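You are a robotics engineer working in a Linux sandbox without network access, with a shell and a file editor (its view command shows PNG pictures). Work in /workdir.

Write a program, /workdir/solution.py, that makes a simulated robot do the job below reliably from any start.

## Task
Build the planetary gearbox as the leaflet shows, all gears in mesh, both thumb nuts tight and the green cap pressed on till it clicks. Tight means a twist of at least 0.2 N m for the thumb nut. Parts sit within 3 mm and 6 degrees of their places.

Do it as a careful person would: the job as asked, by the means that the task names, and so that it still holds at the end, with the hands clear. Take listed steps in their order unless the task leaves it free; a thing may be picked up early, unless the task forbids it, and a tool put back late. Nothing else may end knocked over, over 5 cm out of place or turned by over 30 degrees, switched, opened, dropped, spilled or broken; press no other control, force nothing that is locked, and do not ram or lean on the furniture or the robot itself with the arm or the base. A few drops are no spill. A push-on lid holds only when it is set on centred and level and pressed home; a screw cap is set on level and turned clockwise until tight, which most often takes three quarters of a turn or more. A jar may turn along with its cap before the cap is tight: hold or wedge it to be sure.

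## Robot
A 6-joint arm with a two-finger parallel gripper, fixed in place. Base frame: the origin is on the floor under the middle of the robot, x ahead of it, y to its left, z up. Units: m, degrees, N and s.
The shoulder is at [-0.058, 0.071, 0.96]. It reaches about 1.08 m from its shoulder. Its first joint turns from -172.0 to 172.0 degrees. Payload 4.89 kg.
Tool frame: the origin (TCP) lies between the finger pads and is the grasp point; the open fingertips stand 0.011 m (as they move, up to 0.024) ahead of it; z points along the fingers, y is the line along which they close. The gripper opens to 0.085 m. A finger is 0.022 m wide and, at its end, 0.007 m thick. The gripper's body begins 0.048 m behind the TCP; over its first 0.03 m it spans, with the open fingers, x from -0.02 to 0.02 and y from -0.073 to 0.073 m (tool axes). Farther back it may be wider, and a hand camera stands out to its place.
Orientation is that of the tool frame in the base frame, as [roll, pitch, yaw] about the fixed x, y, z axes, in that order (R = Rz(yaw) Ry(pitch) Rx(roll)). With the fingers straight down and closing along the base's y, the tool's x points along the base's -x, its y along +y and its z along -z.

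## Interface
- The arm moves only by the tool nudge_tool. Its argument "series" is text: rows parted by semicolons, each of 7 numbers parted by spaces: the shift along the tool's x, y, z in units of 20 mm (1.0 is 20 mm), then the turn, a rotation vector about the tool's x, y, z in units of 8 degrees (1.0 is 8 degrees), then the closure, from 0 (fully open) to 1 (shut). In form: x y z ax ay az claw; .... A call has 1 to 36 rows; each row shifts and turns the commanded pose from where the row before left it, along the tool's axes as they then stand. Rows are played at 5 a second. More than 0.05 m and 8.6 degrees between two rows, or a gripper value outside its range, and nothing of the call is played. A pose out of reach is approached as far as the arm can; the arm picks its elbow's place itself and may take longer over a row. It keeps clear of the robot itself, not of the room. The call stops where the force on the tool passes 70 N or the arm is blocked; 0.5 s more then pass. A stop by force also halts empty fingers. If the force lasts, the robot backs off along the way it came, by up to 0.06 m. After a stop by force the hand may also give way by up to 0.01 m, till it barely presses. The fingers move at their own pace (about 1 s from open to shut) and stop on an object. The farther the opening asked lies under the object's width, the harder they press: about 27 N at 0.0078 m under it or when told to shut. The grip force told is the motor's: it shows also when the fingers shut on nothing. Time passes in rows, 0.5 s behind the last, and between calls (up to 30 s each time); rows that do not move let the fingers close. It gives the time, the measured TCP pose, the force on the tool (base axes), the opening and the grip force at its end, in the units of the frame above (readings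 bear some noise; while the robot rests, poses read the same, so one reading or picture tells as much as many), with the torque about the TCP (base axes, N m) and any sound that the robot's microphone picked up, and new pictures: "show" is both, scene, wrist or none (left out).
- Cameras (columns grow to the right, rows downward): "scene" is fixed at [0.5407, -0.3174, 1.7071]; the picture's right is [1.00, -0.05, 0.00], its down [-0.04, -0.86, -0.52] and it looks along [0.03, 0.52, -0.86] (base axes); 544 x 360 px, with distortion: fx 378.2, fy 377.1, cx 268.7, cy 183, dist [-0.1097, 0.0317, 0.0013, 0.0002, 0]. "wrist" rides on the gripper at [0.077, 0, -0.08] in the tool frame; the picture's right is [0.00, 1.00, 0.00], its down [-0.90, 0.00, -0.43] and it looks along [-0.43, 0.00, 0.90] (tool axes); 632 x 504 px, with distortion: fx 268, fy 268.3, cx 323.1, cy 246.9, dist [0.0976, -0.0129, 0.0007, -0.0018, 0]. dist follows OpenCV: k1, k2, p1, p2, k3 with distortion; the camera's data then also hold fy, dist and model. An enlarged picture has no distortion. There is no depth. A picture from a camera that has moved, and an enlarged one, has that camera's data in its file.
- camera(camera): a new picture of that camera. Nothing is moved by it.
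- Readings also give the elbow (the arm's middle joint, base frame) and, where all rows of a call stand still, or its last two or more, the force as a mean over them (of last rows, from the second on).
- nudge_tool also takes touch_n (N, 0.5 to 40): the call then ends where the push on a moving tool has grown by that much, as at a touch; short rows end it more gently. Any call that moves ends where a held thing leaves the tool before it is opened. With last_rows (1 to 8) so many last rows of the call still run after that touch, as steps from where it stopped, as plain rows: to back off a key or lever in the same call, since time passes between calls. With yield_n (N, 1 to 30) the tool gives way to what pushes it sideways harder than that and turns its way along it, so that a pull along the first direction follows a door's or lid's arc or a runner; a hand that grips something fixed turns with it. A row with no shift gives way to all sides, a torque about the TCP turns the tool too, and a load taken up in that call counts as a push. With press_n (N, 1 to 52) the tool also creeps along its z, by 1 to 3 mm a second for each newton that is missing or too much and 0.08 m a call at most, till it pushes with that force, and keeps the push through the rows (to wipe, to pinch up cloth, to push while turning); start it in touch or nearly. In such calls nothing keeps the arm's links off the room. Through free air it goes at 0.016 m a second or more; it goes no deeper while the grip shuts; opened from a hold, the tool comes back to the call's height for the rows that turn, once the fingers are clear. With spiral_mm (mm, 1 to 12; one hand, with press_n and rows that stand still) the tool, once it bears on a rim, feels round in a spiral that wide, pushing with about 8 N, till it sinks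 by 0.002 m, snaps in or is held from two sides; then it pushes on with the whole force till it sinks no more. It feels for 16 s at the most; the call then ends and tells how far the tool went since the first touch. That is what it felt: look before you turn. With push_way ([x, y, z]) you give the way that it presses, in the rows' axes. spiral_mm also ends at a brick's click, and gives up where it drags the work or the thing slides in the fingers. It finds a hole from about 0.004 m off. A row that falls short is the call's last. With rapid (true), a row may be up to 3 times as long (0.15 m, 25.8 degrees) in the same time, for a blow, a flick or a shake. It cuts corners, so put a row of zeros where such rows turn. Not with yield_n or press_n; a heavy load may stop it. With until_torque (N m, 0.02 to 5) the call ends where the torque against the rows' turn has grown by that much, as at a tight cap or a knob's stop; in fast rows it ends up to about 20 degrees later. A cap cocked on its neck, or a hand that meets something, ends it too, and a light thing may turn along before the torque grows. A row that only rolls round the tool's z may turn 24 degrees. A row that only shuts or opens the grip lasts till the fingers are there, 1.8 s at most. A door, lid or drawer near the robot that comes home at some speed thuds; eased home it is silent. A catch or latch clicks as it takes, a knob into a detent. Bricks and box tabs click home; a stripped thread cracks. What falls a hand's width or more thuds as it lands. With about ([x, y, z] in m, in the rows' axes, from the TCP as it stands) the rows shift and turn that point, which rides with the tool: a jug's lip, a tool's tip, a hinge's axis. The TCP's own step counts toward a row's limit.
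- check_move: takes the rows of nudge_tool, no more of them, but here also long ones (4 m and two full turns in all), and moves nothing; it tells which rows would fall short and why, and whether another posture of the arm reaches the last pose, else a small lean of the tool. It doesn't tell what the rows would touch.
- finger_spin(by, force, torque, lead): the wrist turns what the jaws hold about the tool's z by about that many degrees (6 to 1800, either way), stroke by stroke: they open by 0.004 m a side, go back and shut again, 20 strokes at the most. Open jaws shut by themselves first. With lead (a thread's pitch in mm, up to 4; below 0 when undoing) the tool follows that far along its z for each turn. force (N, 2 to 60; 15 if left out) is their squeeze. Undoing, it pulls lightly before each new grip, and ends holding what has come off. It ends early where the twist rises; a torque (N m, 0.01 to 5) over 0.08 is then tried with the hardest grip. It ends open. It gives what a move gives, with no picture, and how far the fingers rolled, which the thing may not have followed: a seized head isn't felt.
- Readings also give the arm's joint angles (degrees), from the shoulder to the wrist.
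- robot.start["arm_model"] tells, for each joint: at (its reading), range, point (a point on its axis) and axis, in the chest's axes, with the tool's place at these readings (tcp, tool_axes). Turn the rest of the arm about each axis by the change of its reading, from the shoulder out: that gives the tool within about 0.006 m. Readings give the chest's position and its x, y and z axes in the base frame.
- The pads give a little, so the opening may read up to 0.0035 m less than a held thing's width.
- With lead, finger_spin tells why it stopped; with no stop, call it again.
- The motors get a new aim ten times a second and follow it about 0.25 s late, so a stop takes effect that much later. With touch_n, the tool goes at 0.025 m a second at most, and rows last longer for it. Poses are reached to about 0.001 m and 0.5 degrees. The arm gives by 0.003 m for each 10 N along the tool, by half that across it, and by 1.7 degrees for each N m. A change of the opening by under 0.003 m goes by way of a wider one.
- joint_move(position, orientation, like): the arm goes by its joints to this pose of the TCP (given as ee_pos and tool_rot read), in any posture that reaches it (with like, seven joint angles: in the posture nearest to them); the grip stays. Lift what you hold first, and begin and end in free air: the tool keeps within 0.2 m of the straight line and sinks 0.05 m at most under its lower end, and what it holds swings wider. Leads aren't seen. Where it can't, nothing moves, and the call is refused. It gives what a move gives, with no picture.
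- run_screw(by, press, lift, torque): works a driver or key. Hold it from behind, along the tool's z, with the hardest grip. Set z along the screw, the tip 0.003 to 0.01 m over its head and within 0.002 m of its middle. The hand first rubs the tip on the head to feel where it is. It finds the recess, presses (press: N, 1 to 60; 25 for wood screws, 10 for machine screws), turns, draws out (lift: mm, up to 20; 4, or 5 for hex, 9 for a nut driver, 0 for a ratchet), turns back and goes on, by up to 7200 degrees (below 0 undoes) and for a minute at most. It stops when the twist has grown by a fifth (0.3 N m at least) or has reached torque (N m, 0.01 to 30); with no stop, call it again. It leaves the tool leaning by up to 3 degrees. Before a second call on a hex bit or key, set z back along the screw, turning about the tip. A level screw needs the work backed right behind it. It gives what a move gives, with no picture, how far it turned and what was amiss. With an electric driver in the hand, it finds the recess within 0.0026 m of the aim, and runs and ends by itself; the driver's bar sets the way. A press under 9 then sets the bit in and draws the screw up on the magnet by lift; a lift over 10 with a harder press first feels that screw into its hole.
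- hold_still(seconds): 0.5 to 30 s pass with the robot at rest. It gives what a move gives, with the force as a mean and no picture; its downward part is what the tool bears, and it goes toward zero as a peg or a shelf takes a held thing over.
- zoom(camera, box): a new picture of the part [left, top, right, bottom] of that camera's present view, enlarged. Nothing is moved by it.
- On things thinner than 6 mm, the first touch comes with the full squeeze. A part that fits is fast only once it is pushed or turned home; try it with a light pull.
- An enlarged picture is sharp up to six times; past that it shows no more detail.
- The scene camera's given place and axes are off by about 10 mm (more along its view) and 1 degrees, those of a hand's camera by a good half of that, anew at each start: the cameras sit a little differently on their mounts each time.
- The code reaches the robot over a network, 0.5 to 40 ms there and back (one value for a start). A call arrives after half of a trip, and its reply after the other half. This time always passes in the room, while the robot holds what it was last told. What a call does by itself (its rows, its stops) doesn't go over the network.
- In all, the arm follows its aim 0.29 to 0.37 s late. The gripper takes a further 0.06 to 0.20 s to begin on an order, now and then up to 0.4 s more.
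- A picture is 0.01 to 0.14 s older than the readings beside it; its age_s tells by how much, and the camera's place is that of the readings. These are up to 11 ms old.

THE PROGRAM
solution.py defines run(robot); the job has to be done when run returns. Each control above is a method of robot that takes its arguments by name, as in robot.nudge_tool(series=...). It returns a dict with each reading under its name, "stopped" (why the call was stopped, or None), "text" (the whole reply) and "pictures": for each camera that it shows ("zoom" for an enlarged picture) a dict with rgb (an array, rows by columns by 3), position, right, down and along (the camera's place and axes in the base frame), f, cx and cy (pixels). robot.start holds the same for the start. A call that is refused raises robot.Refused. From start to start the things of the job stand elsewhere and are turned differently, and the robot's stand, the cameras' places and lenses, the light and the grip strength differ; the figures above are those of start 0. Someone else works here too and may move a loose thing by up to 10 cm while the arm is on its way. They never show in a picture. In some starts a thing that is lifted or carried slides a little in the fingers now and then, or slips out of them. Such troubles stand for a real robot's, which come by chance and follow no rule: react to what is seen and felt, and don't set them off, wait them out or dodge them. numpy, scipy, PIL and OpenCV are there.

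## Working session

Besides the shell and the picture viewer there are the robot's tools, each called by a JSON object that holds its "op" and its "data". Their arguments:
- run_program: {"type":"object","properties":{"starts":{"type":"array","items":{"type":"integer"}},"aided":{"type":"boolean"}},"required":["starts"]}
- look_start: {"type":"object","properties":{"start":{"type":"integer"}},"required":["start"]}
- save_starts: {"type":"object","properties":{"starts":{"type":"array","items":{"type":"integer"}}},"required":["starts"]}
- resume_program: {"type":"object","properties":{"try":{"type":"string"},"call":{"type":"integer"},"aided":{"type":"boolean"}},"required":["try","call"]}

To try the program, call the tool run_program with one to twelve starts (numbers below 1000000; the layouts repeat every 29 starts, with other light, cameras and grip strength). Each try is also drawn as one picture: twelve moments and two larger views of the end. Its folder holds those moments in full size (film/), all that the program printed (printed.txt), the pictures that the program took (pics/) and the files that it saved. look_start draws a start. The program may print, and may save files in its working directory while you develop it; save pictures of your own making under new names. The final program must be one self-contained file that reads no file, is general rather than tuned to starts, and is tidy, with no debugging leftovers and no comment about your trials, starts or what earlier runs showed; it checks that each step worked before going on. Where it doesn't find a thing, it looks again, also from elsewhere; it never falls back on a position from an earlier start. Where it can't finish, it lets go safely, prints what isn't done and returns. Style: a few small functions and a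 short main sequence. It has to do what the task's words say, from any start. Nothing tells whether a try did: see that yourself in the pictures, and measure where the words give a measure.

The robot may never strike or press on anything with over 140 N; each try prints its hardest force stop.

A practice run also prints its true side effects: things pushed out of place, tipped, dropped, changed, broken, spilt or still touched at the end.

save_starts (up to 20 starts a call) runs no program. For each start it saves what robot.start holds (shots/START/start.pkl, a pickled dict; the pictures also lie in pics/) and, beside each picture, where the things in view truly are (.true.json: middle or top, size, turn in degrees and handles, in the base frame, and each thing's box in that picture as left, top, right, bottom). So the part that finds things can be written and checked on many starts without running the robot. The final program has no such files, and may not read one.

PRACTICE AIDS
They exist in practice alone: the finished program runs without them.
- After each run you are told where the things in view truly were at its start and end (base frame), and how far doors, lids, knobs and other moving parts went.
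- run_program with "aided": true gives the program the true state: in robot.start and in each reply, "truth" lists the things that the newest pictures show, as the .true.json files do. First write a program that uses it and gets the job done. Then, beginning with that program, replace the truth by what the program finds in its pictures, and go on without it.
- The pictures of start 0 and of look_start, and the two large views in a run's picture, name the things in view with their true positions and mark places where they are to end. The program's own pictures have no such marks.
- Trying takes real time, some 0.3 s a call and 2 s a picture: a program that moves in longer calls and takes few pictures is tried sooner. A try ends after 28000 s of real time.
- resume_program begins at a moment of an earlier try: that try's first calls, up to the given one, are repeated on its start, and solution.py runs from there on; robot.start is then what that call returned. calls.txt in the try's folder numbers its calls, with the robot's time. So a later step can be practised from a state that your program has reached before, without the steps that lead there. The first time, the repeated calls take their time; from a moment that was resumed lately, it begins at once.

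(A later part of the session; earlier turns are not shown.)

```bash
cd /workdir && cat src/a_geom.py src/b_shape.py src/c_parts.py src/d_view.py
```

```text
"""Builds the two-stage planetary gearbox in the order of its leaflet.

Lengths are in millimetres and angles in degrees; a pose is a 4 x 4 matrix.
Every part is located by fitting the edges of its shape to hand-camera pictures.
"""
from collections import namedtuple

import cv2
import numpy as np
from scipy.optimize import least_squares
from scipy.spatial import cKDTree
from scipy.spatial.transform import Rotation


# ---------------------------------------------------------------- poses

def pose(x=0.0, y=0.0, z=0.0, yaw=0.0):
    return screw([x, y, z, 0, 0, yaw])


def screw(six):
    """The pose with this shift and this rotation vector."""
    T = np.eye(4)
    T[:3, :3] = cv2.Rodrigues(np.radians(np.asarray(six[3:], float)))[0]
    T[:3, 3] = six[:3]
    return T


def leaning(angle):
    return screw([0, 0, 0, 0, angle, 0])


def unscrew(T):
    return np.r_[T[:3, 3], Rotation.from_matrix(T[:3, :3]).as_rotvec(degrees=True)]


def inv(T):
    return np.linalg.inv(T)


def apply(T, points):
    return np.asarray(points, float) @ T[:3, :3].T + T[:3, 3]


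def nudged(T, six):
    """T shifted along the base axes and turned about its own origin."""
    step = screw(six)
    step[:3, 3] += T[:3, 3] - step[:3, :3] @ T[:3, 3]
    return step @ T


def at_height(T, z):
    return pose(z=z - T[2, 3]) @ T


def yaw_of(T):
    return np.degrees(np.arctan2(T[1, 0], T[0, 0]))


def tilt_of(T):
    return np.degrees(np.arccos(np.clip(T[2, 2], -1, 1)))


def wrap(angle, period=360.0):
    return (angle + period / 2) % period - period / 2


def apart(A, B):
    """Level distance between two poses."""
    return np.hypot(*(A[:2, 3] - B[:2, 3]))


def gap_between(points, others):
    return cKDTree(others).query(points)[0].min(initial=99)


def unit(v):
    return v / np.maximum(np.linalg.norm(v, axis=-1, keepdims=True), 1e-9)


# ---------------------------------------------------------------- shapes

def disc(radius, x=0.0, y=0.0, sides=36, phase=0.0):
    angles = np.radians(phase + np.arange(sides) * 360 / sides)
    return np.c_[x + radius * np.cos(angles), y + radius * np.sin(angles)]


def bar(*stations):
    """Outline that is symmetric about the x axis, from (x, half width) pairs."""
    side = np.array(stations, float)
    return np.r_[side * [1, -1], side[::-1]]


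def around(count, outline, low, high, phase=0.0):
    """Copies of a prism, spread evenly about the z axis."""
    return [(outline @ pose(yaw=phase + k * 360 / count)[:2, :2].T, low, high) for k in range(count)]


class Shape:
    """A union of upright prisms (outline, low, high), less holes that go right through.

    It looks the same after a turn by period (0 if it is round). Its edges are sampled at the
    given spacing, leaving out those within the radius vague.
    """

    def __init__(self, prisms, holes=(), period=360.0, spacing=0.7, vague=0.0):
        self.period = period
        self.corners = np.vstack([np.c_[o, np.full(len(o), z)] for o, *ends in prisms for z in ends])
        self.radius = np.hypot(*self.corners[:, :2].T).max()
        self.height = self.corners[:, 2].max()
        self.middle = np.array([0, 0, self.height / 2])
        self._rasterise(prisms, holes)
        walls = list(prisms)
        for hole in holes:
            beside = self._cell(hole[0] + 0.5 * unit(hole[0] - hole.mean(0)))
            walls.append((hole[::-1], self.low[beside], self.high[beside]))
        edges = np.concatenate([self._edge_samples(*wall, spacing) for wall in walls])
        point, _, one, other = edges.transpose(1, 0, 2)
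        buried = self.holds(point + 0.4 * one - 0.2 * other) | self.holds(point + 0.4 * other - 0.2 * one)
        self.edges = edges[~buried & self.holds(point - 0.2 * (one + other)) & (np.hypot(*point.T[:2]) >= vague)]
        self.core = self.edges[:, 0] - self.edges[:, 2] - self.edges[:, 3]
        self.cloud = point[np.unique(np.rint(point / 4), axis=0, return_index=True)[1]]

    def _cell(self, points):
        index = np.clip(np.rint((points[..., :2] + self.radius + 1) * 10), 0, len(self.low) - 1).astype(int)
        return index[..., 1], index[..., 0]

    def _rasterise(self, prisms, holes):
        size = int(20 * (self.radius + 1)) + 1
        self.low = np.full((size, size), np.inf, np.float32)
        self.high = -self.low
        for outline, low, high in list(prisms) + [(hole, None, None) for hole in holes]:
            corners = np.rint((outline + self.radius + 1) * 160).astype(np.int32)
            inside = cv2.fillPoly(np.zeros((size, size), np.uint8), [corners], 1, shift=4) > 0
            self.low[inside] = np.inf if low is None else np.minimum(self.low[inside], low)
            self.high[inside] = -np.inf if low is None else np.maximum(self.high[inside], high)

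    @staticmethod
    def _edge_samples(outline, low, high, spacing):
        """Rows of (point, direction, normal of one face, normal of the other face)."""
        up = np.array([0.0, 0.0, 1.0])
        corners = np.c_[outline, np.zeros(len(outline))]
        sides = np.roll(corners, -1, 0) - corners
        normals = unit(np.cross(sides, up))
        rows = []
        for corner, side, normal, before in zip(corners, sides, normals, np.roll(normals, 1, 0)):
            count = max(1, round(np.linalg.norm(side) / spacing))
            for share in (np.arange(count) + 0.5) / count:
                rows.append([corner + share * side + high * up, unit(side), normal, up])
                rows.append([corner + share * side + low * up, unit(side), normal, -up])
            if np.cross(before, normal)[2] > 0:
                rows += [[corner + z * up, up, normal, before] for z in np.arange(low + spacing / 2, high, spacing)]
        return np.array(rows)

    def holds(self, points):
        cell = self._cell(points)
        return (points[..., 2] > self.low[cell]) & (points[..., 2] < self.high[cell])

    def hides(self, points, eye):
        """Which of the points this shape hides from the eye, all in its own frame."""
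        rays = unit(eye - points)
        reach = np.hypot(self.radius, self.height / 2)
        nearest = ((self.middle - points) * rays).sum(1)
        steps = np.maximum(nearest - reach, 0.3)[:, None] + 2 * reach * np.linspace(0, 1, 48) ** 1.5
        return self.holds(points[:, None] + steps[..., None] * rays[:, None]).any(1)

    def seen_edges(self, eye):
        """Edge samples that show from the eye: outlines, and rims whose two faces both show."""
        point, way, one, other = self.edges.transpose(1, 0, 2)
        first, second = (((eye - point) * normal).sum(1) > 0 for normal in (one, other))
        edges = self.edges[(first != second) | (first & second & (way[:, 2] == 0))]
        return edges[~self.hides(edges[:, 0] + 0.2 * (edges[:, 2] + edges[:, 3]), eye)]


def gear_prisms():
    tooth = bar((11.5, 1.9), (14, 1.95), (15.5, 1.55), (17.2, 0.45))
    return [(disc(12), 0, 11.2)] + around(12, tooth, 1.9, 9.7)


def hexagon(across_flats):
    return disc(across_flats / np.sqrt(3), sides=6, phase=30)


SHAPES = {
    "base": Shape([(bar((-87.7, 57.7), (87.7, 57.7)), 10.65, 11.1), (disc(12.1), 11.1, 15.5), (disc(7.8), 15.5, 21.9),
                   (disc(3.9), 21.9, 89.2), (disc(1.8), 90.5, 91)]
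                  + around(2, disc(2.9, 70), 11.1, 68) + around(2, disc(2, 70), 68.8, 69.3), [], 180, 1.5),
    "carrier": Shape([(disc(14.7, sides=12), 0, 8)] + around(3, bar((10, 9), (30, 9)), 0, 8, 90)
                     + around(3, disc(8.9, 30), 0, 8, 90) + around(3, disc(4, 30), 8, 25.6, 90)
                     + around(3, disc(2.3, 30, sides=18), 27.7, 28.3, 90), [hexagon(16.6)], 120, 1),
    "short spacer": Shape([(disc(9, sides=72), 0, 11)], [disc(3.3)], 0),
    "long spacer": Shape([(disc(9, sides=72), 0, 18)], [disc(3.3)], 0),
    "ring": Shape([(disc(55, sides=180), 0, 11)] + around(2, bar((50, 7.45), (70, 7.45)), 0, 11)
                  + around(2, disc(10, 70, sides=60), 0, 11),
                  [disc(43), disc(3.25, 70), disc(3.25, -70)], 180, 2, vague=50),
    "planet": Shape(gear_prisms() + [(disc(8.5, sides=72), 11.2, 20.3)], [disc(4.25)], 30),
    "sun": Shape(gear_prisms() + [(disc(11.5), 11.2, 21.2), (hexagon(16), 21.2, 28.8)], [disc(4.25)], 60),
    "nut": Shape([(disc(8), 0, 4.1), (disc(12.8, sides=12), 4.1, 14.2)], [disc(3.5)], 30),
    "crank": Shape([(disc(14.1), 0, 8), (bar((-28, 9), (-9, 9)), 0, 8), (disc(9, -28), 0, 8),
                    (bar((9, 7), (37.5, 7)), 0, 8), (disc(7, 37.5), 0, 8), (disc(5.8, 37.5), 8, 29)],
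                   [hexagon(16.6)], 360, 1),
    "cap": Shape([(disc(11, sides=72), 0, 12), (disc(4.2), -0.3, 0)], [], 0),
}
FINGER = Shape([(bar((-12, 4.5), (12, 4.5)), 0, 60), (bar((-15, 12), (15, 12)) + [0, 12], 18, 75)], spacing=20)


def round_grips(width, height, step=15, phase=0, dislike=0.0):
    return [(pose(0, 0, height, yaw), width, dislike) for yaw in range(phase, 360, step)]


# Ways to hold each part: the hand's pose on it, the width there and how much that way is disliked.
GRIPS = {
    "carrier": [(pose(yaw=arm) @ pose(28, 0, 1.5, yaw), 18, dislike)
                for arm in (90, 210, 330) for yaw, dislike in ((180, 0), (0, 25))],
    "short spacer": round_grips(18, 2),
    "long spacer": round_grips(18, 5),
    "ring": [(pose(yaw=ear) @ pose(70, 0, 1.5, 180 + yaw), 20, abs(yaw) / 2)
             for ear in (0, 180) for yaw in (-20, 0, 20)]
            + [(pose(yaw=side + yaw) @ pose(48.5, 0, 1.5, way), 12.5, 20 + abs(yaw) / 2)
               for side in (90, 270) for yaw in range(-50, 51, 10) for way in (90, 270)],
    "planet": round_grips(17, 12.7) + round_grips(33.5, 2.5, 30, 15, dislike=60),
    "sun": round_grips(16, 22.5, 60, 30) + round_grips(23, 13, dislike=40) + round_grips(33.5, 2.5, 30, 15, dislike=70),
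    "nut": round_grips(25.5, 4.5, 30, 15),
    "crank": [(pose(-23, 0, 1.5), 18, 0), (pose(-23, 0, 1.5, 180), 18, 25)]
             + [(pose(37.5, 0, 12, yaw), 11.6, 70 + abs(wrap(yaw, 180))) for yaw in range(0, 360, 30)],
    "cap": round_grips(22, 2.5),
}

# Ways in which each part may lie other than upright: its tilt and the direction of the side that is down.
RESTS = {
    "carrier": [(90, 30), (106, 30), (180, 0)],
    "short spacer": [(90, 0)],
    "long spacer": [(90, 0)],
    "ring": [],
    "planet": [(90, 15), (128, 15), (180, 0)],
    "sun": [(113, 15), (113, 45), (180, 0)],
    "nut": [(42, 15), (90, 15), (180, 0)],
    "crank": [(90, 79), (90, -79), (122, 97), (122, -97), (163, 180)],
    "cap": [(90, 0), (180, 0)],
}
ON_POSTS = "short spacer", "long spacer", "ring"

# How far over its seat a part may stand before it is fastened.
LEFT_PROUD = {"nut": 8.0, "cap": 3.5}


# ---------------------------------------------------------------- fitting shapes to pictures

def even_grain(rgb):
    """The picture on a scale where its grain is alike in light and shade."""
    return 20 * np.sqrt(rgb.astype(np.float32) + 10)


class View:
    """An undistorted picture with its camera's pose and the (shape, pose) pairs that block it."""

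    def __init__(self, picture, camera, blockers=()):
        self.rgb = np.ascontiguousarray(picture["rgb"])
        self.f, self.centre = picture["f"], np.array([picture["cx"], picture["cy"]])
        self.size = np.array(self.rgb.shape[1::-1])
        self.camera, self.blockers = camera, list(blockers)
        self.smooth = cv2.GaussianBlur(even_grain(self.rgb), (0, 0), 1.0)
        self.slopes = [cv2.Sobel(self.smooth, -1, dx, 1 - dx) / 8 for dx in (1, 0)]

    def project(self, points, camera=None):
        local = apply(inv(self.camera if camera is None else camera), points)
        return local[..., :2] / local[..., 2:] * self.f + self.centre

    def shows(self, pixels):
        return ((pixels > 3) & (pixels < self.size - 4)).all(-1)

    def rays(self, pixels):
        return unit((pixels - self.centre) / self.f @ self.camera[:3, :2].T + self.camera[:3, 2])

    def on_level(self, pixels, z):
        """Where the rays of these pixels meet the height z."""
        rays = self.rays(pixels)
        return self.camera[:3, 3] + rays * (z - self.camera[2, 3]) / rays[..., 2:]

    def scale(self, T):
        """Pixels to the millimetre at this pose."""
        return self.f / max(apply(inv(self.camera), T[:3, 3])[2], 30)

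    def clutter(self, points):
        """How much the colour varies over these points."""
        pixels = self.project(points).astype(np.float32)
        colours = cv2.remap(self.smooth, pixels[None], None, cv2.INTER_LINEAR, borderMode=cv2.BORDER_REPLICATE)[0]
        plane = np.c_[points[:, :2] - points[0, :2], np.ones(len(points))]
        return np.linalg.norm((colours - plane @ np.linalg.lstsq(plane, colours, rcond=None)[0]).std(0))

    def outline(self, shape, T):
        """The shape's visible edge points, with their pixels and outward normals in the picture."""
        eye = self.camera[:3, 3]
        edges = shape.seen_edges(apply(inv(T), eye))
        for other, where in self.blockers:
            edges = edges[~other.hides(apply(inv(where) @ T, edges[:, 0]), apply(inv(where), eye))]
        point, way, one, other = edges.transpose(1, 0, 2)
        pixels, ahead, outside = (self.project(apply(T, point + 0.1 * d)) for d in (0, way, one + other))
        normals = unit(ahead - pixels)[:, ::-1] * [1, -1]
        normals *= np.sign(((outside - pixels) * normals).sum(1))[:, None]
        keep = self.shows(pixels) & (np.linalg.norm(ahead - pixels, axis=1) > 0.03 * self.scale(T))
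        return point[keep], pixels[keep], normals[keep]

    def find_edges(self, pixels, normals, reach):
        """How far along each normal the likeliest edge lies, and how clear it is (0 to 1)."""
        steps = np.arange(-reach - 1, reach + 1.01, 0.5)
        where = (pixels[:, None] + steps[:, None] * normals[:, None]).astype(np.float32)
        dx, dy = (cv2.remap(slope, where, None, cv2.INTER_CUBIC) for slope in self.slopes)
        nx, ny = normals.T[:, :, None, None]
        slope = np.linalg.norm(dx * nx + dy * ny, axis=2)
        clean = np.maximum(slope - 1.5 * np.linalg.norm(dy * nx - dx * ny, axis=2), 0)[:, 1:-1]
        left, here, right = slope[:, :-2], slope[:, 1:-1], slope[:, 2:]
        clean *= (here >= left) & (here > right)
        best = np.arange(len(pixels)), (np.sqrt(clean) * np.exp(-(steps[1:-1] / reach) ** 2)).argmax(1)
        bend = np.maximum(2 * here[best] - left[best] - right[best], 1e-6)
        offsets = steps[1:-1][best[1]] + np.clip(0.25 * (right[best] - left[best]) / bend, -0.25, 0.25)
        return offsets, clean[best] ** 2 / (clean[best] ** 2 + 1.5 ** 2)

    def match(self, shape, T, reach):
        """Edge points of the shape, the pixels where they are seen, normals and weights."""
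        points, pixels, normals = self.outline(shape, T)
        if not len(points):
            return points, pixels, normals, np.zeros(0)
        offsets, weights = self.find_edges(pixels, normals, reach)
        return points, pixels + offsets[:, None] * normals, normals, weights

    def misfit(self, match, T, camera=None):
        points, pixels, normals, _ = match
        return ((self.project(apply(T, points), camera) - pixels) * normals).sum(1)

    def support(self, shape, T):
        """The share of the shape's edges that the picture bears out."""
        slack = max(1.0, 0.2 * self.scale(T))
        match = self.match(shape, T, 2 * slack)
        if len(match[0]) < 20:
            return 0.0
        return np.mean(match[3] * np.exp(-0.5 * (self.misfit(match, T) / slack) ** 2))


FLAT, STANDING, UPRIGHT = ((50, 50, z, 0, 0, 50) for z in (0, 3, 50))
LYING, FREE = (50, 50, 3, 15, 15, 50), (50,) * 6


def refine(views, shape, T, freedom=UPRIGHT, reach=1.5):
    """Draws the shape onto the nearby edges; freedom is the expected error of each coordinate."""
    spread = np.array(freedom, float)
    axes = np.flatnonzero(spread)
    moved = np.zeros(len(axes))
    for share in (1, 1, 0.6, 0.35, 0.2, 0):
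        rows, errors = [np.diag(3 / spread[axes])], [3 * moved / spread[axes]]
        if not shape.period:
            rows.append(30 * np.r_[0, 0, 0, T[:3, 2]][None, axes])
            errors.append([0.0])
        for view in views:
            pixels = np.clip(share * reach * view.scale(T), 2.5, 40)
            match = view.match(shape, T, pixels)
            error = view.misfit(match, T)
            weight = np.sqrt(match[3] / (1 + (3 * error / pixels) ** 2))
            slopes = [view.misfit(match, nudged(T, 0.01 * np.eye(6)[k])) - error for k in axes]
            rows.append(100 * np.array(slopes).T * weight[:, None])
            errors.append(error * weight)
        step = np.zeros(6)
        step[axes] = np.linalg.lstsq(np.vstack(rows), -np.concatenate(errors), rcond=None)[0]
        moved += step[axes]
        T = nudged(T, step)
    return T, np.mean([view.support(shape, T) for view in views])


def edge_field(rgb):
    """Edge directions of a picture as doubled angles, so that clutter cancels."""
    dx, dy = (cv2.Scharr(even_grain(rgb), -1, k, 1 - k) / 32 for k in (1, 0))
    field = np.dstack([(dx * dx - dy * dy).sum(2), (2 * dx * dy).sum(2)])
    size = np.sqrt(np.linalg.norm(field, axis=2, keepdims=True))
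    return cv2.GaussianBlur(field / (size * (size + 12) + 1e-6), (0, 0), 0.7)


def correlate(field, pixels, normals, span):
    """How well an outline agrees with the edge field at each shift of up to span pixels."""
    cells = np.rint(pixels).astype(int)
    corner, size = cells.min(0), np.ptp(cells, axis=0) + 1
    stencil = np.zeros((size[1], size[0], 2), np.float32)
    nx, ny = normals.T
    np.add.at(stencil, tuple((cells - corner).T[::-1]), np.c_[nx * nx - ny * ny, 2 * nx * ny] / len(cells))
    window = cv2.warpAffine(field, np.c_[np.eye(2), span - corner], tuple(int(s) for s in size + 2 * span))
    return cv2.matchTemplate(window, stencil, cv2.TM_CCORR)


def search(view, shape, guesses, within, freedom=UPRIGHT):
    """The best fit of the shape that is turned like one of the guesses and lies near it."""
    grain = max(shape.radius / 45, 0.4)
    shrink = min(1.0, 1 / (grain * view.scale(guesses[0])))
    field = edge_field(cv2.resize(view.rgb, None, fx=shrink, fy=shrink, interpolation=cv2.INTER_AREA))
    span = int(within * view.scale(guesses[0]) * shrink) + 1
    found = []
    for T in guesses:
        _, pixels, normals = view.outline(shape, T)
        if len(pixels) < 20:
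            continue
        _, score, _, place = cv2.minMaxLoc(correlate(field, (pixels + 0.5) * shrink - 0.5, normals, span))
        middle = apply(T, shape.middle)
        seen = view.on_level(view.project(middle) + (np.array(place) - span) / shrink, middle[2])
        found.append((score, pose(*(seen - middle)) @ T))
    found.sort(key=lambda item: -item[0])
    fits = [refine([view], shape, T, freedom, 3 * grain) for _, T in found[:3]]
    return max(fits, key=lambda fit: fit[1], default=(guesses[0], 0.0))


def turns(shape, T):
    """The pose T at every distinct turn of the shape about the vertical through its middle."""
    period, step = (shape.period or 1, 5) if abs(T[2, 2]) > 0.99 else (360, 12)
    pivot = pose(*apply(T, shape.middle))
    return [pivot @ pose(yaw=yaw) @ inv(pivot) @ T for yaw in np.arange(0, period, step * min(1, 40 / shape.radius))]
```

```bash
cd /workdir && cat src/e_arm.py src/f_find.py
```

```text
# ---------------------------------------------------------------- the arm
# The hand's frame has its origin between the shut fingertips, z up the fingers, x towards the camera.

HAND_IN_TOOL = screw([0, 0, 24, 180, 0, 0])
FULL_OPENING = 85.0
ARM_ORIGIN, ARM_OFFSET = np.array([60.0, 0.0, 960.0]), 134.0
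UPPER_ARM, FOREARM, WRIST_LENGTH, HAND_LENGTH = 425.0, 392.0, 100.0, 266.0
MOST_STRETCH, MOST_RECLINE = 0.99, 14.0

Posture = namedtuple("Posture", "stretch roll dip recline")


class Trouble(Exception):
    """A step did not work out, but may do so at another try."""


class Hopeless(Exception):
    """The job cannot be finished."""


def posture(hand):
    """How far the arm is stretched (1 is straight), its hand rolls, its wrist dips and its elbow leans back."""
    wrist = apply(hand, [0, 0, HAND_LENGTH]) - ARM_ORIGIN
    swing = np.arctan2(wrist[1], wrist[0]) - np.arcsin(min(1, ARM_OFFSET / np.hypot(*wrist[:2])))
    side = np.array([-np.sin(swing), np.cos(swing), 0])
    out = unit(np.cross(side, hand[:3, 2]))
    forearm_end = wrist - ARM_OFFSET * side - WRIST_LENGTH * out
    roll = np.degrees(np.arctan2(out @ hand[:3, 1], -out @ hand[:3, 0]))
    span = np.linalg.norm(forearm_end)
    bend = np.arccos(min(1, (UPPER_ARM ** 2 + span ** 2 - FOREARM ** 2) / (2 * UPPER_ARM * span)))
    recline = np.degrees(bend - np.arccos(forearm_end[2] / span))
    return Posture(span / (UPPER_ARM + FOREARM), roll, -forearm_end[2], recline)


def reachable(hand):
    stretch, roll, dip, _ = posture(hand)
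    return 0.19 < stretch < MOST_STRETCH and abs(roll) < 160 and dip < 55


def within_reach(hand):
    """The pose, shifted towards the robot or away from it as far as the arm needs."""
    outwards = unit((hand[:3, 3] - ARM_ORIGIN) * [1, 1, 0])
    for _ in range(200):
        stretch, _, _, recline = posture(hand)
        if stretch < MOST_STRETCH and recline < MOST_RECLINE:
            break
        hand = pose(*outwards * (3 if stretch < MOST_STRETCH else -3)) @ hand
    return hand


def rolled(point, roll=0.0):
    """The upright hand pose at this point that rolls the last joint so far."""
    return pose(*point, roll - posture(pose(*point)).roll)


def hand_boxes(opening):
    """Low and high corners of boxes that enclose the half of the hand with positive y."""
    w = opening / 2
    boxes = np.array([(-11, w, 0, 11, w + 8, 20), (-11, w, 20, 11, w + 14, 40), (-19.5, w, 39, 19.5, w + 14, 72),
                      (-14, w, 42, 14, w + 33, 55), (-14, w, 55, 14, w + 42, 72), (-20, 0, 72, 20, 68, 102),
                      (-38, 0, 102, 38, 68, 125), (60, 0, 88, 100, 22, 130), (-62, 0, 105, 70, 22, 160),
                      (-45, 0, 125, 45, 45, 205), (-60, 0, 205, 60, 60, 330)])
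    return boxes[:, :3], boxes[:, 3:]


def clearance(hand, opening, points):
    """The gap between the hand and the nearest of the points."""
    low, high = hand_boxes(opening)
    local = apply(inv(hand), points)[:, None]
    local[..., 1] = abs(local[..., 1])
    return np.maximum(low - local, local - high).max(2).min(initial=99)


def lowest_point(hand, opening):
    low, high = hand_boxes(opening)
    up = np.array([hand[2, 0], -abs(hand[2, 1]), hand[2, 2]])
    return hand[2, 3] + np.minimum(low * up, high * up).sum(1).min()


def picture_pose(picture):
    T = pose(*1000 * np.asarray(picture["position"]))
    T[:3, :3] = Rotation.from_matrix(np.c_[picture["right"], picture["down"], picture["along"]]).as_matrix()
    return T


def between(start, goal, step):
    """Poses along the straight way, rolling the wrist the way that its joint allows."""
    roll = posture(goal).roll - posture(start).roll
    turn = unscrew(inv(start) @ goal @ pose(yaw=-roll))[3:]
    shift = goal[:3, 3] - start[:3, 3]

    def at(share):
        return pose(*share * shift) @ start @ screw([0, 0, 0, *share * turn]) @ pose(yaw=share * roll)

    angle = 100 * np.linalg.norm(unscrew(inv(start) @ at(0.01))[3:])
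    count = int(np.ceil(max(np.linalg.norm(shift) / step, angle / 8 - 0.03, 1)))
    return [at((k + 1) / count) for k in range(count)]


class Arm:
    """Moves the hand in the base frame and takes pictures with its camera."""

    def __init__(self, robot):
        self.robot, self.aim, self.opening, self.heard = robot, np.eye(4), FULL_OPENING, ""
        self.note(robot.start)
        self.lens = robot.start["pictures"]["wrist"]
        self.mount = inv(self.hand) @ picture_pose(self.lens)

    def note(self, reply):
        tool = pose(*1000 * np.array(reply["ee_pos"]))
        tool[:3, :3] = Rotation.from_euler("xyz", reply["tool_rot"], degrees=True).as_matrix()
        self.reply, self.hand, self.width = reply, tool @ HAND_IN_TOOL, 1000 * reply["width"]
        self.heard += str(reply.get("heard") or "")
        stopped = reply["stopped"] or next((reply[key] for key in reply if key.startswith("out of reach")), None)
        if stopped or np.linalg.norm(self.aim[:3, 3] - self.hand[:3, 3]) > 15:
            self.aim = self.hand
        return stopped

    def play(self, path, **options):
        """Follows the poses, one row each; returns why it was stopped, if it was."""
        for first in range(0, len(path), 36):
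            rows = []
            for hand in path[first:first + 36]:
                step = unscrew(HAND_IN_TOOL @ inv(self.aim) @ hand @ inv(HAND_IN_TOOL))
                rows.append(" ".join(f"{v:.5f}" for v in (*step[:3] / 20, *step[3:] / 8,
                                                          1 - self.opening / FULL_OPENING)))
                self.aim = hand
            stopped = self.note(self.robot.nudge_tool(series=";".join(rows), **options))
            if stopped:
                return stopped
        return None

    def move(self, *goals, step=35.0, rest=0, **options):
        path = [self.aim]
        for goal in goals:
            path += between(path[-1], goal, step)
        return self.play(path[1:] + path[-1:] * rest, **options)

    def creep(self, goal, gates, touch):
        """Straight to the goal or the first touch, slowly at those distances from it where things may meet."""
        way = self.aim[:3, 3] - goal[:3, 3]
        left = [np.linalg.norm(way) + 0.01]
        while left[-1] > 0:
            near = any(-3 < left[-1] - gate < 6 for gate in gates)
            left.append(max(0, left[-1] - (1.2 if near else 4)))
        return self.play([pose(*distance * unit(way)) @ goal for distance in left[1:]], touch_n=touch)

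    def press(self, path, force, **options):
        """Follows the poses while pushing straight down."""
        down = -(self.aim @ inv(HAND_IN_TOOL))[2, :3]
        stopped = self.play(path, press_n=force, push_way=down.round(4).tolist(), **options)
        self.aim = self.hand
        return stopped

    def roll_to(self, roll, **options):
        """Sets the fingers, then turns the hand quickly about their axis."""
        angle = roll - posture(self.aim).roll
        return self.play([self.aim @ pose(yaw=yaw) for yaw in np.linspace(0, angle, int(abs(angle) / 23) + 2)], **options)

    def settle(self, goal):
        """Goes to a pose close by, as exactly as the arm can."""
        tool = goal @ inv(HAND_IN_TOOL)
        angles = Rotation.from_matrix(tool[:3, :3]).as_euler("xyz", degrees=True)
        self.aim = goal
        self.note(self.robot.joint_move(position=(tool[:3, 3] / 1000).tolist(), orientation=angles.tolist(),
                                        like=self.reply["joint angles"]))

    def set_fingers(self, opening):
        self.opening = opening
        self.play([self.aim] * 2)

    def fingers(self):
        return [(FINGER, self.hand @ pose(yaw=yaw) @ pose(0, self.width / 2 + 3.5, -1)) for yaw in (0, 180)]

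    def look(self, points, margin, blockers=()):
        """An enlarged picture that takes in the points and a margin round them."""
        lens = self.lens
        size = np.array(lens["rgb"].shape[1::-1])
        spread = np.reshape(points, (-1, 1, 3)) + np.c_[disc(margin, sides=8), np.zeros(8)]
        local = apply(inv(self.hand @ self.mount), spread.reshape(-1, 3))
        flat = np.clip(local[:, :2] / np.maximum(local[:, 2:], 1), -1.2, 1.2)
        pixels = flat * (1 + lens["dist"][0] * (flat ** 2).sum(1, keepdims=True)) * lens["f"] + [lens["cx"], lens["cy"]]
        half = np.clip((np.ptp(pixels, axis=0) / size).max(), 1 / 6, 1) * size / 2
        middle = np.clip((pixels.min(0) + pixels.max(0)) / 2, half, size - half)
        reply = self.robot.zoom(camera="wrist", box=[int(round(v)) for v in (*middle - half, *middle + half)])
        return View(reply["pictures"]["zoom"], self.hand @ self.mount, [*blockers, *self.fingers()])


def facing(point, distance, ahead=0.0):
    """A hand pose that has the point this far under its fingertips, leaning out if it has to."""
    for lean in range(0, 60, 3):
        hand = rolled(point) @ leaning(lean) @ pose(-ahead, 0, distance)
        if posture(hand).stretch < 0.98:
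            break
    return hand


# ---------------------------------------------------------------- finding things

# Height of each part's plainest face, and the ranges of its hue, saturation and brightness.
LOOKS = {
    "base": (11.1, (-20, 160), (0, 100), (0, 255)),
    "carrier": (8, (95, 120), (90, 255), (0, 255)),
    "short spacer": (11, (-20, 160), (0, 80), (140, 255)),
    "long spacer": (18, (-20, 160), (0, 80), (0, 135)),
    "ring": (11, (-20, 160), (0, 70), (0, 225)),
    "planet": (20.3, (5, 16), (85, 255), (0, 255)),
    "sun": (21.2, (17, 35), (100, 255), (0, 255)),
    "nut": (14.2, (15, 35), (75, 255), (0, 255)),
    "crank": (8, (-10, 6), (85, 255), (0, 255)),
    "cap": (12, (50, 90), (70, 255), (0, 255)),
}


def has_colour(name, rgb):
    hsv = cv2.cvtColor(rgb, cv2.COLOR_RGB2HSV).astype(int)
    hsv[..., 0] = (hsv[..., 0] + 20) % 180 - 20
    low, high = np.transpose(LOOKS[name][1:])
    return ((hsv >= low) & (hsv <= high)).all(-1)


def looks_like(view, name, T):
    """Whether the picture has the part's colour where the part would be."""
    _, pixels, normals = view.outline(SHAPES[name], T)
    inside = (pixels - 1.2 * view.scale(T) * normals).astype(np.float32)
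    return len(pixels) > 20 and has_colour(name, cv2.remap(view.rgb, inside[None], None, cv2.INTER_NEAREST)).mean() > 0.3


def sightings(view, name, table):
    """Poses, with their support, of the upright parts of one kind that a wide picture shows."""
    shape = SHAPES[name]
    rim = shape.edges[(shape.edges[:, 0, 2] == LOOKS[name][0]) & (shape.edges[:, 3, 2] > 0)]
    points, normals = rim[:, 0], rim[:, 2]
    grain = max(1.0, shape.radius / 35)
    span = int(300 / grain)
    middle = view.on_level(view.size / 2, table + points[0, 2])
    corners = np.float32(view.size * [[0, 0], [1, 0], [1, 1], [0, 1]])
    level = np.float32((view.on_level(corners, middle[2]) - middle)[:, :2] / grain + span)
    field = edge_field(cv2.warpPerspective(view.rgb, cv2.getPerspectiveTransform(corners, level), (2 * span, 2 * span)))
    poses = turns(shape, np.eye(4))
    scores = np.array([correlate(field, apply(T, points)[:, :2] / grain + span, apply(T, normals)[:, :2], span)
                       for T in poses])
    best = scores.max(0)
    peaks = np.argwhere((best > 0.25) & (best == cv2.dilate(best, np.ones((31, 31)))))
    for row, column in peaks:
        T = pose(*middle[:2] + grain * np.array([column - span, row - span]), table) @ poses[scores[:, row, column].argmax()]
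        if view.shows(view.project(apply(T, points))).mean() > 0.85 and looks_like(view, name, T):
            yield search(view, shape, turns(shape, T) if shape.period < 90 else [T], 3, STANDING)


def patches(view, name, table):
    """Places that stand out from their surroundings and have the part's colour and about its size."""
    shape = SHAPES[name]
    odd = np.linalg.norm(view.smooth - even_grain(cv2.medianBlur(view.rgb, 81)), axis=2) > 35
    mask = cv2.morphologyEx(np.uint8(odd & has_colour(name, view.rgb)), cv2.MORPH_OPEN, np.ones((5, 5)))
    for contour in cv2.findContours(mask, cv2.RETR_LIST, cv2.CHAIN_APPROX_NONE)[0]:
        centre, radius = cv2.minEnclosingCircle(contour)
        T = pose(*view.on_level(np.array(centre), table + shape.height / 2) - shape.middle)
        if 0.6 < radius / view.scale(T) / np.hypot(shape.radius, shape.height / 2) < 1.4:
            yield T


def resting_poses(shape, tilt, side, place):
    """The shape lying over this place with that tilt and that side down, at every turn."""
    lying = leaning(tilt) @ pose(yaw=-side) @ pose(*-shape.middle)
    return turns(shape, pose(*place) @ pose(z=-apply(lying, shape.corners)[:, 2].min()) @ lying)


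def evidence(views, shape, T):
    """How many of the shape's edges the pictures bear out, less those that they lack."""
    return sum((view.support(shape, T) - 0.45) * len(view.outline(shape, T)[0]) for view in views)


def stereo_points(one, other):
    """The places of the marks that both pictures show."""
    sift = cv2.SIFT_create(contrastThreshold=0.02)
    (marks, looks), (more, more_looks) = (sift.detectAndCompute(view.rgb, None) for view in (one, other))
    pairs = np.array([(marks[best.queryIdx].pt, more[best.trainIdx].pt)
                      for best, second in cv2.BFMatcher().knnMatch(looks, more_looks, k=2)
                      if best.distance < 0.7 * second.distance]).reshape(-1, 2, 2)
    first, second = one.rays(pairs[:, 0]), other.rays(pairs[:, 1])
    shift, across = other.camera[:3, 3] - one.camera[:3, 3], np.cross(first, second)
    depth = (np.cross(shift, second) * across).sum(1) / ((across ** 2).sum(1) + 1e-12)
    return (one.camera[:3, 3] + depth[:, None] * first)[(abs(unit(across) @ shift) < 2) & (depth > 100)]


def standing_sheet(points, table, centre):
    """The leaflet among these points: its pose (origin at its foot, x along it, z up it) and its width."""
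    points = points[(points[:, 2] > table + 30) & (np.linalg.norm(points - centre, axis=1) < 650)]
    if len(points) < 30:
        raise Trouble("the leaflet is not in view")
    trios = points[np.random.default_rng(0).integers(len(points), size=(400, 3))]
    normals = unit(np.cross(trios[:, 1] - trios[:, 0], trios[:, 2] - trios[:, 0]))
    near = abs(((points - trios[:, :1]) * normals[:, None]).sum(2)) < 5
    sheet = points[near[(near.sum(1) * (abs(abs(normals[:, 2]) - 0.45) < 0.35)).argmax()]]
    middle = sheet.mean(0)
    back = np.linalg.svd(sheet - middle, full_matrices=False)[2][2]
    back *= -np.sign(back[2])
    along = unit(np.cross(back, [0, 0, 1]))
    up = np.cross(along, back)
    ends = np.percentile((sheet - middle) @ along, [0.5, 99.5])
    T = pose(*middle + along * ends.mean() + up * (table - middle[2]) / up[2])
    T[:3, :3] = np.c_[along, back, up]
    return T, np.ptp(ends) + 50


def true_mount(views, mount, base):
    """The camera's mount and the base's pose that best explain pictures from many sides."""
    shape, hands = SHAPES["base"], [view.camera @ inv(mount) for view in views]
    fits = [search(view, shape, [base], 20, FREE)[0] for view in views]
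    for reach in (4, 2.5):
        matches = [view.match(shape, T, reach) for view, T in zip(views, fits)]

        def errors(change):
            T = base @ pose(*change[6:])
            return np.concatenate([view.misfit(match, T, hand @ mount @ screw(change[:6])) * np.sqrt(match[3])
                                   for view, match, hand in zip(views, matches, hands)])

        change = least_squares(errors, np.zeros(10), loss="soft_l1", f_scale=0.5).x
        mount, base = mount @ screw(change[:6]), base @ pose(*change[6:])
        fits = [base] * len(views)
        for view, hand in zip(views, hands):
            view.camera = hand @ mount
    return mount, base, [view.support(shape, base) for view in views]
```

```bash
cd /workdir && cat src/g_bench.py; cat mk.sh x/dbg.py x/e6.py x/x6.py lg.sh
```

```text
# ---------------------------------------------------------------- the bench

CLEAR_OF_ALL, CLEAR_OF_SHAFT = 360.0, 104.0


class Part:
    """A part with its pose on the bench, its pose in the hand, and the grasps of it that failed."""

    def __init__(self, name, T, support=1.0):
        self.name, self.shape, self.pose, self.support = name, SHAPES[name], T, support
        self.hold, self.misses = None, []

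    def middle(self):
        return apply(self.pose, self.shape.middle)

    def cloud(self):
        return apply(self.pose, self.shape.cloud)


class Bench:
    """What is known of the table: the leaflet, the base, the parts and where there is bare room."""

    def __init__(self, robot):
        self.arm, self.table = Arm(robot), 740.0
        self.leaflet, self.foot = np.zeros((0, 3)), None
        self.base, self.held, self.loose, self.fitted = None, None, [], []
        self.mistaken, self.spots = [], []

    def gearbox(self):
        return [self.base, *self.fitted] if self.base else []

    def obstacles(self, but, point, within=350):
        points = np.vstack([self.leaflet] + [part.cloud() for part in self.gearbox() + self.loose if part is not but])
        return points[np.linalg.norm(points - point, axis=1) < within]

    def places_under(self, point):
        """Where something may rest at this point: on the table, or at any height of the gearbox if that is there."""
        cloud = np.vstack([part.cloud() for part in self.gearbox()])
        top = cloud[np.hypot(*(cloud - point).T[:2]) < 20, 2].max(initial=self.table)
        return np.array([[*point[:2], z] for z in np.arange(self.table + 2, top + 3, 10)])

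    def load(self, hand):
        """Points of whatever is held, with the hand at this pose."""
        return apply(hand @ self.held.hold, self.held.shape.cloud) if self.held else hand[None, :3, 3]

    def go(self, goal, height=CLEAR_OF_SHAFT):
        """Up, across and down to the goal, as much higher as the leaflet asks for."""
        arm = self.arm
        for lift in np.linspace(height, CLEAR_OF_ALL, 9):
            start, end = (pose(z=max(0, self.table + lift - self.load(hand)[:, 2].min())) @ hand
                          for hand in (arm.aim, goal))
            up, across, down = ([within_reach(hand) for hand in between(*ends, 35)]
                                for ends in ((arm.aim, start), (start, end), (end, goal)))
            if all(min(clearance(hand, arm.opening, self.leaflet), gap_between(self.load(hand), self.leaflet)) > 12
                   for hand in across):
                break
        stopped = arm.move(*up, *across, *down, step=45, rest=2)
        if stopped:
            raise Trouble(stopped)

    def overlook(self, point, margin):
        self.go(at_height(facing(point, CLEAR_OF_ALL), self.table + CLEAR_OF_ALL), CLEAR_OF_ALL)
        return self.arm.look(point, margin)

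    def set_leaflet(self, views):
        self.foot, width = standing_sheet(stereo_points(*views), self.table, self.base.pose[:3, 3])
        along, up = np.mgrid[-width / 2:width / 2:12, 0:310:12].reshape(2, -1)
        self.leaflet = apply(self.foot, np.c_[along, 0 * up, up])


def find_base(bench):
    """Looks for the base, first where the scene camera points and then round about."""
    picture = bench.arm.robot.start["pictures"]["scene"]
    scene = View(picture, picture_pose(picture))
    for shift in [(0, 0), *disc(150, sides=5), *disc(320, sides=8)]:
        view = bench.overlook(scene.on_level(scene.centre, bench.table) + [*shift, 0], 220)
        T, support = max(sightings(view, "base", bench.table), key=lambda fit: fit[1], default=(None, 0))
        if support > 0.55:
            return Part("base", T)
    raise Trouble("the base is nowhere in sight")


def calibrate(bench):
    """Finds the base, the leaflet, the table's height and how the camera really sits on the hand."""
    arm = bench.arm
    bench.base = find_base(bench)
    centre = bench.base.pose[:3, 3]
    above = at_height(facing(centre, CLEAR_OF_ALL), bench.table + CLEAR_OF_ALL)
    pair = []
    for side in (-35, 35):
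        bench.go(above @ pose(0, side))
        pair.append(arm.look(centre, 1000))
    bench.set_leaflet(pair)
    views, upright = [], pose(*centre, yaw_of(above))
    for lean_x, lean_y, yaw, distance in (
            (0, 5, 0, 360), (0, 5, -90, 330), (0, 20, -130, 140), (28, 10, -60, 140), (-28, 0, -30, 140),
            (0, -25, 0, 130), (0, 0, 0, 115), (0, 22, 0, 130), (28, 0, 30, 140), (-28, 10, 60, 140),
            (0, 20, 130, 140), (0, 5, 90, 330)):
        hand = upright @ screw([0, 0, 0, lean_x, lean_y, 0]) @ pose(yaw=yaw) @ pose(-30, 0, distance)
        if reachable(hand) and clearance(hand, arm.opening, bench.leaflet) > 35:
            bench.go(hand)
            views.append(arm.look(apply(bench.base.pose, bench.base.shape.corners), 15))
    mount, T, supports = true_mount(views, arm.mount, bench.base.pose)
    log("calibration", unscrew(inv(arm.mount) @ mount), unscrew(T), np.array(supports))
    if len(views) < 4 or min(supports) < 0.35:
        raise Trouble("the pictures of the base do not agree")
    for view in pair:
        view.camera = view.camera @ inv(arm.mount) @ mount
    arm.mount, bench.base.pose, bench.table = mount, T, T[2, 3]
    bench.set_leaflet(pair)


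def look_at(bench, part, margin):
    """A picture of the part that knows what else is in the way."""
    arm, near = bench.arm, bench.gearbox()
    if bench.held:
        bench.held.pose = arm.hand @ bench.held.hold
        near.append(bench.held)
    others = [(other.shape, other.pose) for other in near if other is not part and apart(other.pose, part.pose) < 200]
    return arm.look(apply(part.pose, part.shape.corners), margin, others)


def ways_to_lie(bench, part):
    """A picture of where the part is thought to be, and fits to it of each way that the part can rest there."""
    shape, places = part.shape, bench.places_under(part.middle())
    part.pose = pose(*places.mean(0), yaw_of(part.pose))
    view = look_at(bench, part, 22 + 2 * len(places))
    return view, [search(view, shape, resting_poses(shape, tilt, side, place), 16, LYING if tilt else STANDING)
                  for place in places for tilt, side in [(0, 0), *RESTS[part.name]]]


def possible(bench, view, part, T):
    """Whether the picture could show the part at this pose: in its colour, in the open, and sunk into nothing."""
    core = apply(T, part.shape.core)
    sunk = sum(other.shape.holds(apply(inv(other.pose), core)).mean() for other in bench.gearbox())
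    shown = len(view.outline(part.shape, T)[0]) / len(part.shape.seen_edges((inv(T) @ view.camera)[:3, 3]))
    return sunk < 0.15 and core[:, 2].min() > bench.table - 9 and shown > 0.5 and looks_like(view, part.name, T)


def likeliest(bench, views, part, fits):
    """The fits that are possible, the best first."""
    fits = [fit for fit in fits if possible(bench, views[0], part, fit[0])]
    return sorted(fits, key=lambda fit: -evidence(views, part.shape, fit[0])) or [(part.pose, 0.0)]


def note_part(bench, view, new):
    """Adds a loose part to those known, unless it is printed, fitted, a known mistake or known better."""
    eye = view.camera[:3, 3]
    others = np.vstack([bench.leaflet[bench.leaflet[:, 2] > bench.table + 18], bench.base.middle()]
                       + [part.middle() for part in bench.fitted]
                       + [part.middle() for part in bench.mistaken if part.name == new.name])
    explained = np.linalg.norm(np.cross(others - eye, unit(new.middle() - eye)), axis=1).min() < 10
    rivals = [part for part in bench.loose if part.name == new.name and apart(part.pose, new.pose) < 18]
    if not explained and all(new.support > part.support for part in rivals):
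        bench.loose = [part for part in bench.loose if part not in rivals] + [new]


def look_round(bench, point, missing=None):
    """Notes the upright parts round a point, and the missing part however it lies."""
    view = bench.overlook(point, 200)
    for name in GRIPS:
        for T, support in sightings(view, name, bench.table + 2):
            if support > (0.42 if name in ("planet", "sun") else 0.6):
                note_part(bench, view, Part(name, T, support))
    for T in patches(view, missing, bench.table + 2) if missing else []:
        part = Part(missing, T)
        close, fits = ways_to_lie(bench, part)
        part.pose, part.support = likeliest(bench, [close], part, fits)[0]
        log("  patch", missing, part.pose[:3, 3], tilt_of(part.pose), part.support)
        if part.support > 0.38:
            note_part(bench, view, part)
    return view


def survey(bench, missing=None, shift=(0, 0)):
    """Looks over the table in front of the leaflet."""
    foot = pose(*bench.foot[:3, 3], yaw_of(bench.foot))
    foot = foot @ pose((inv(foot) @ bench.base.pose)[0, 3]) @ pose(*shift)
    tiles = (140, 120), (420, 120), (420, 360), (140, 360), (-140, 360), (-420, 360), (-420, 120), (-140, 120)
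    return [look_round(bench, apply(foot, [along, -out, 0]), missing) for along, out in tiles]


def bare_spots(bench, views):
    """Places among the parts where one may be set down, the plainest and handiest first."""
    among = cv2.convexHull(np.float32([part.pose[:2, 3] for part in bench.loose]))
    area = np.vstack([np.c_[disc(radius, sides=72), np.zeros(72)] for radius in range(5, 56, 5)])
    spots = []
    for view in views:
        for pixel in np.mgrid[0.2:0.81:0.06, 0.2:0.81:0.06].reshape(2, -1).T * view.size:
            spot = view.on_level(pixel, bench.table)
            if cv2.pointPolygonTest(among, spot[:2], True) > 10 and posture(pose(*spot)).stretch < 0.9:
                spots.append((view.clutter(spot + area) + apart(pose(*spot), bench.base.pose) / 150, spot))
    return [spot for _, spot in sorted(spots, key=lambda item: item[0])]


#!/bin/bash
# mk.sh UPTO [RESUME] [EXTRA]
cat src/[a-z]_*.py x/dbg.py x/e6.py $3 > solution.py
echo "UPTO=$1; RESUME='/workdir/$2'" >> solution.py
python3 -c "import solution"
import pickle as _pk, time as _tm, os as _os, glob as _gl
np.set_printoptions(precision=2,suppress=True,linewidth=200)
cv2.setNumThreads(1)
_S={'arm':None,'t0':_tm.time(),'n':0}
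def log(*a):
    t=_S['arm'].reply['time_s'] if _S['arm'] else 0
    with open('log.txt','a') as f: print(f"[{t:6.1f} c{_S['n']}]",*[round(float(x),2) if isinstance(x,(float,np.floating)) else x for x in a],file=f)
class _Rob:
    def __init__(s,r): s._r=r; s.start=r.start; s.Refused=r.Refused
    def __getattr__(s,k):
        f=getattr(s._r,k)
        def g(**kw):
            _S['n']+=1; t0=_tm.time(); r=f(**kw)
            key=k+''.join('+'+o for o in kw if o in('touch_n','press_n','spiral_mm')); e=_S.setdefault('T',{}).setdefault(key,[0,0,0]); e[0]+=1; e[1]+=_tm.time()-t0
            if 'time_s' in r: e[2]+=r['time_s']-_S.get('ts',s.start['time_s']); _S['ts']=r['time_s']
            if k=='zoom':
                z=dict(r['pictures']['zoom']); z['rgb']=cv2.imencode('.jpg',z['rgb'],[1,97,cv2.IMWRITE_JPEG_SAMPLING_FACTOR,cv2.IMWRITE_JPEG_SAMPLING_FACTOR_444])[1]; a=_S['arm']
                with open('views.pkl','ab') as fo: _pk.dump(dict(n=_S['n'],pic=z,hand=a.hand,mount=a.mount,width=a.width,truth=r.get('truth')),fo)
            if r.get('truth'): _S['truth']=r['truth']
            if r.get('stopped') or r.get('heard'): log('  !',k,(r.get('stopped') or '').split('; the comm')[0],r.get('heard'),r.get('ft_force'))
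            return r
        return g
def overlay(view,items,tag):
    im=view.rgb[:,:,::-1].copy()
    for shape,T in items:
        for p in view.outline(shape,T)[1]: cv2.circle(im,tuple(int(round(v*4)) for v in p),3,(255,0,255),-1,cv2.LINE_AA,2)
    cv2.putText(im,f"{_S['n']} {tag}",(5,20),0,0.6,(0,255,255),2)
    cv2.imwrite(f"o{_S['n']:04d}_{tag.replace(' ','_')}.jpg",im)

def times(): log('times',{k:[round(x) for x in v] for k,v in _S.pop('T',{}).items()},'cpu',_tm.process_time())


import traceback as _tb
def _save(bench,k):
    a=bench.arm; r=a.robot; a.robot=None
    def enc(p): return None if p is None else (p.name,p.pose,p.support)
    st=dict(k=k,n=_S['n'],mount=a.mount,lens=a.lens,aim=a.aim,opening=a.opening,table=bench.table,leaflet=bench.leaflet,foot=bench.foot,spots=bench.spots,
        base=bench.base.pose,loose=[enc(p) for p in bench.loose],fitted=[enc(p) for p in bench.fitted])
    a.robot=r
    _pk.dump(st,open(f'state{k}.pkl','wb')); log('=== step',k,STEPS[k] if k<20 else '', 'real',_tm.time()-_S['t0'],'cpu',_tm.process_time())
def run(robot):
    robot=_Rob(robot); k0=0
    try:
        if robot.start['time_s']>1:
            st=min((_pk.load(open(f,'rb')) for f in _gl.glob(RESUME)),key=lambda s:np.linalg.norm((s['aim']@inv(HAND_IN_TOOL))[:3,3]-1000*np.array(robot.start['ee_pos']))); robot.start.setdefault('pictures',{})['wrist']=st['lens']
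            bench=Bench(robot); a=_S['arm']=bench.arm; a.mount,a.aim,a.opening=st['mount'],st['aim'],st['opening']
            bench.table,bench.leaflet,bench.foot=st['table'],st['leaflet'],st['foot']; bench.base=Part('base',st['base']); bench.spots=st.get('spots',[])
            bench.loose=[Part(*p) for p in st['loose']]; bench.fitted=[Part(*p) for p in st['fitted']]; k0=st['k']; _S['n']=st['n']
        else:
            bench=Bench(robot); _S['arm']=bench.arm
            calibrate(bench); bench.spots=bare_spots(bench,survey(bench))
            for n in GRIPS: log(n,*[f"{p.support:.2f}{p.pose[:3,3].round().astype(int)}" for p in sorted(bench.loose,key=lambda p:-p.support) if p.name==n])
            log('spots',len(bench.spots),np.array(bench.spots[:4])[:,:2].round().tolist())
        if 'prepare' in globals(): k0=prepare(bench,k0)
        for k in range(k0,UPTO+1):
            bench.arm.play([bench.arm.aim]); _save(bench,k)
            if k<UPTO: fit(bench,STEPS[k])
        if 'experiment' in globals(): experiment(bench)
        print('done')
    except Exception as e:
        log('FAILED',_tb.format_exc()); print('FAILED',repr(e))
    withdraw(bench); times()
def prepare(bench,k):
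    a=bench.arm; a.aim=a.hand; a.opening=0
    ring=min((p for p in bench.loose if p.name=='ring'),key=lambda p:apart(p.pose,bench.base.pose))
    ring.hold=pose(70,0,-1.5); bench.held=ring; release(bench)
    ring.pose=seat_for(bench,*STEPS[3]).pose
    level_ring(bench,ring); confirm(bench,ring)
    global line_up
    plain=line_up
    for err in (0.7,1.2,-1.8):
        log('######## yaw error',err)
        def skew(bench,step):
            seat,goal=plain(bench,step); a.settle(a.aim@pose(yaw=err)); return seat,goal
        line_up=skew
        bench.loose.append(bench.fitted.pop()); fit(bench,STEPS[3])
    return 4
#!/bin/bash
d=runs/$1; [ -d "$d" -a -n "$1" ] || d=$(ls -d runs/$1* | tail -1)
sed 's/np.float64//g;s/np.int64//g;s/  */ /g;s/\[ /[/g;s/ \]/]/g;s/nudge_tool/nt/g;s/stopped in row/row/;s/the force on the tool changed by as much as was asked/touch/;s/it sank and bears again, or is held from two sides/sank/' $d/log.txt
```

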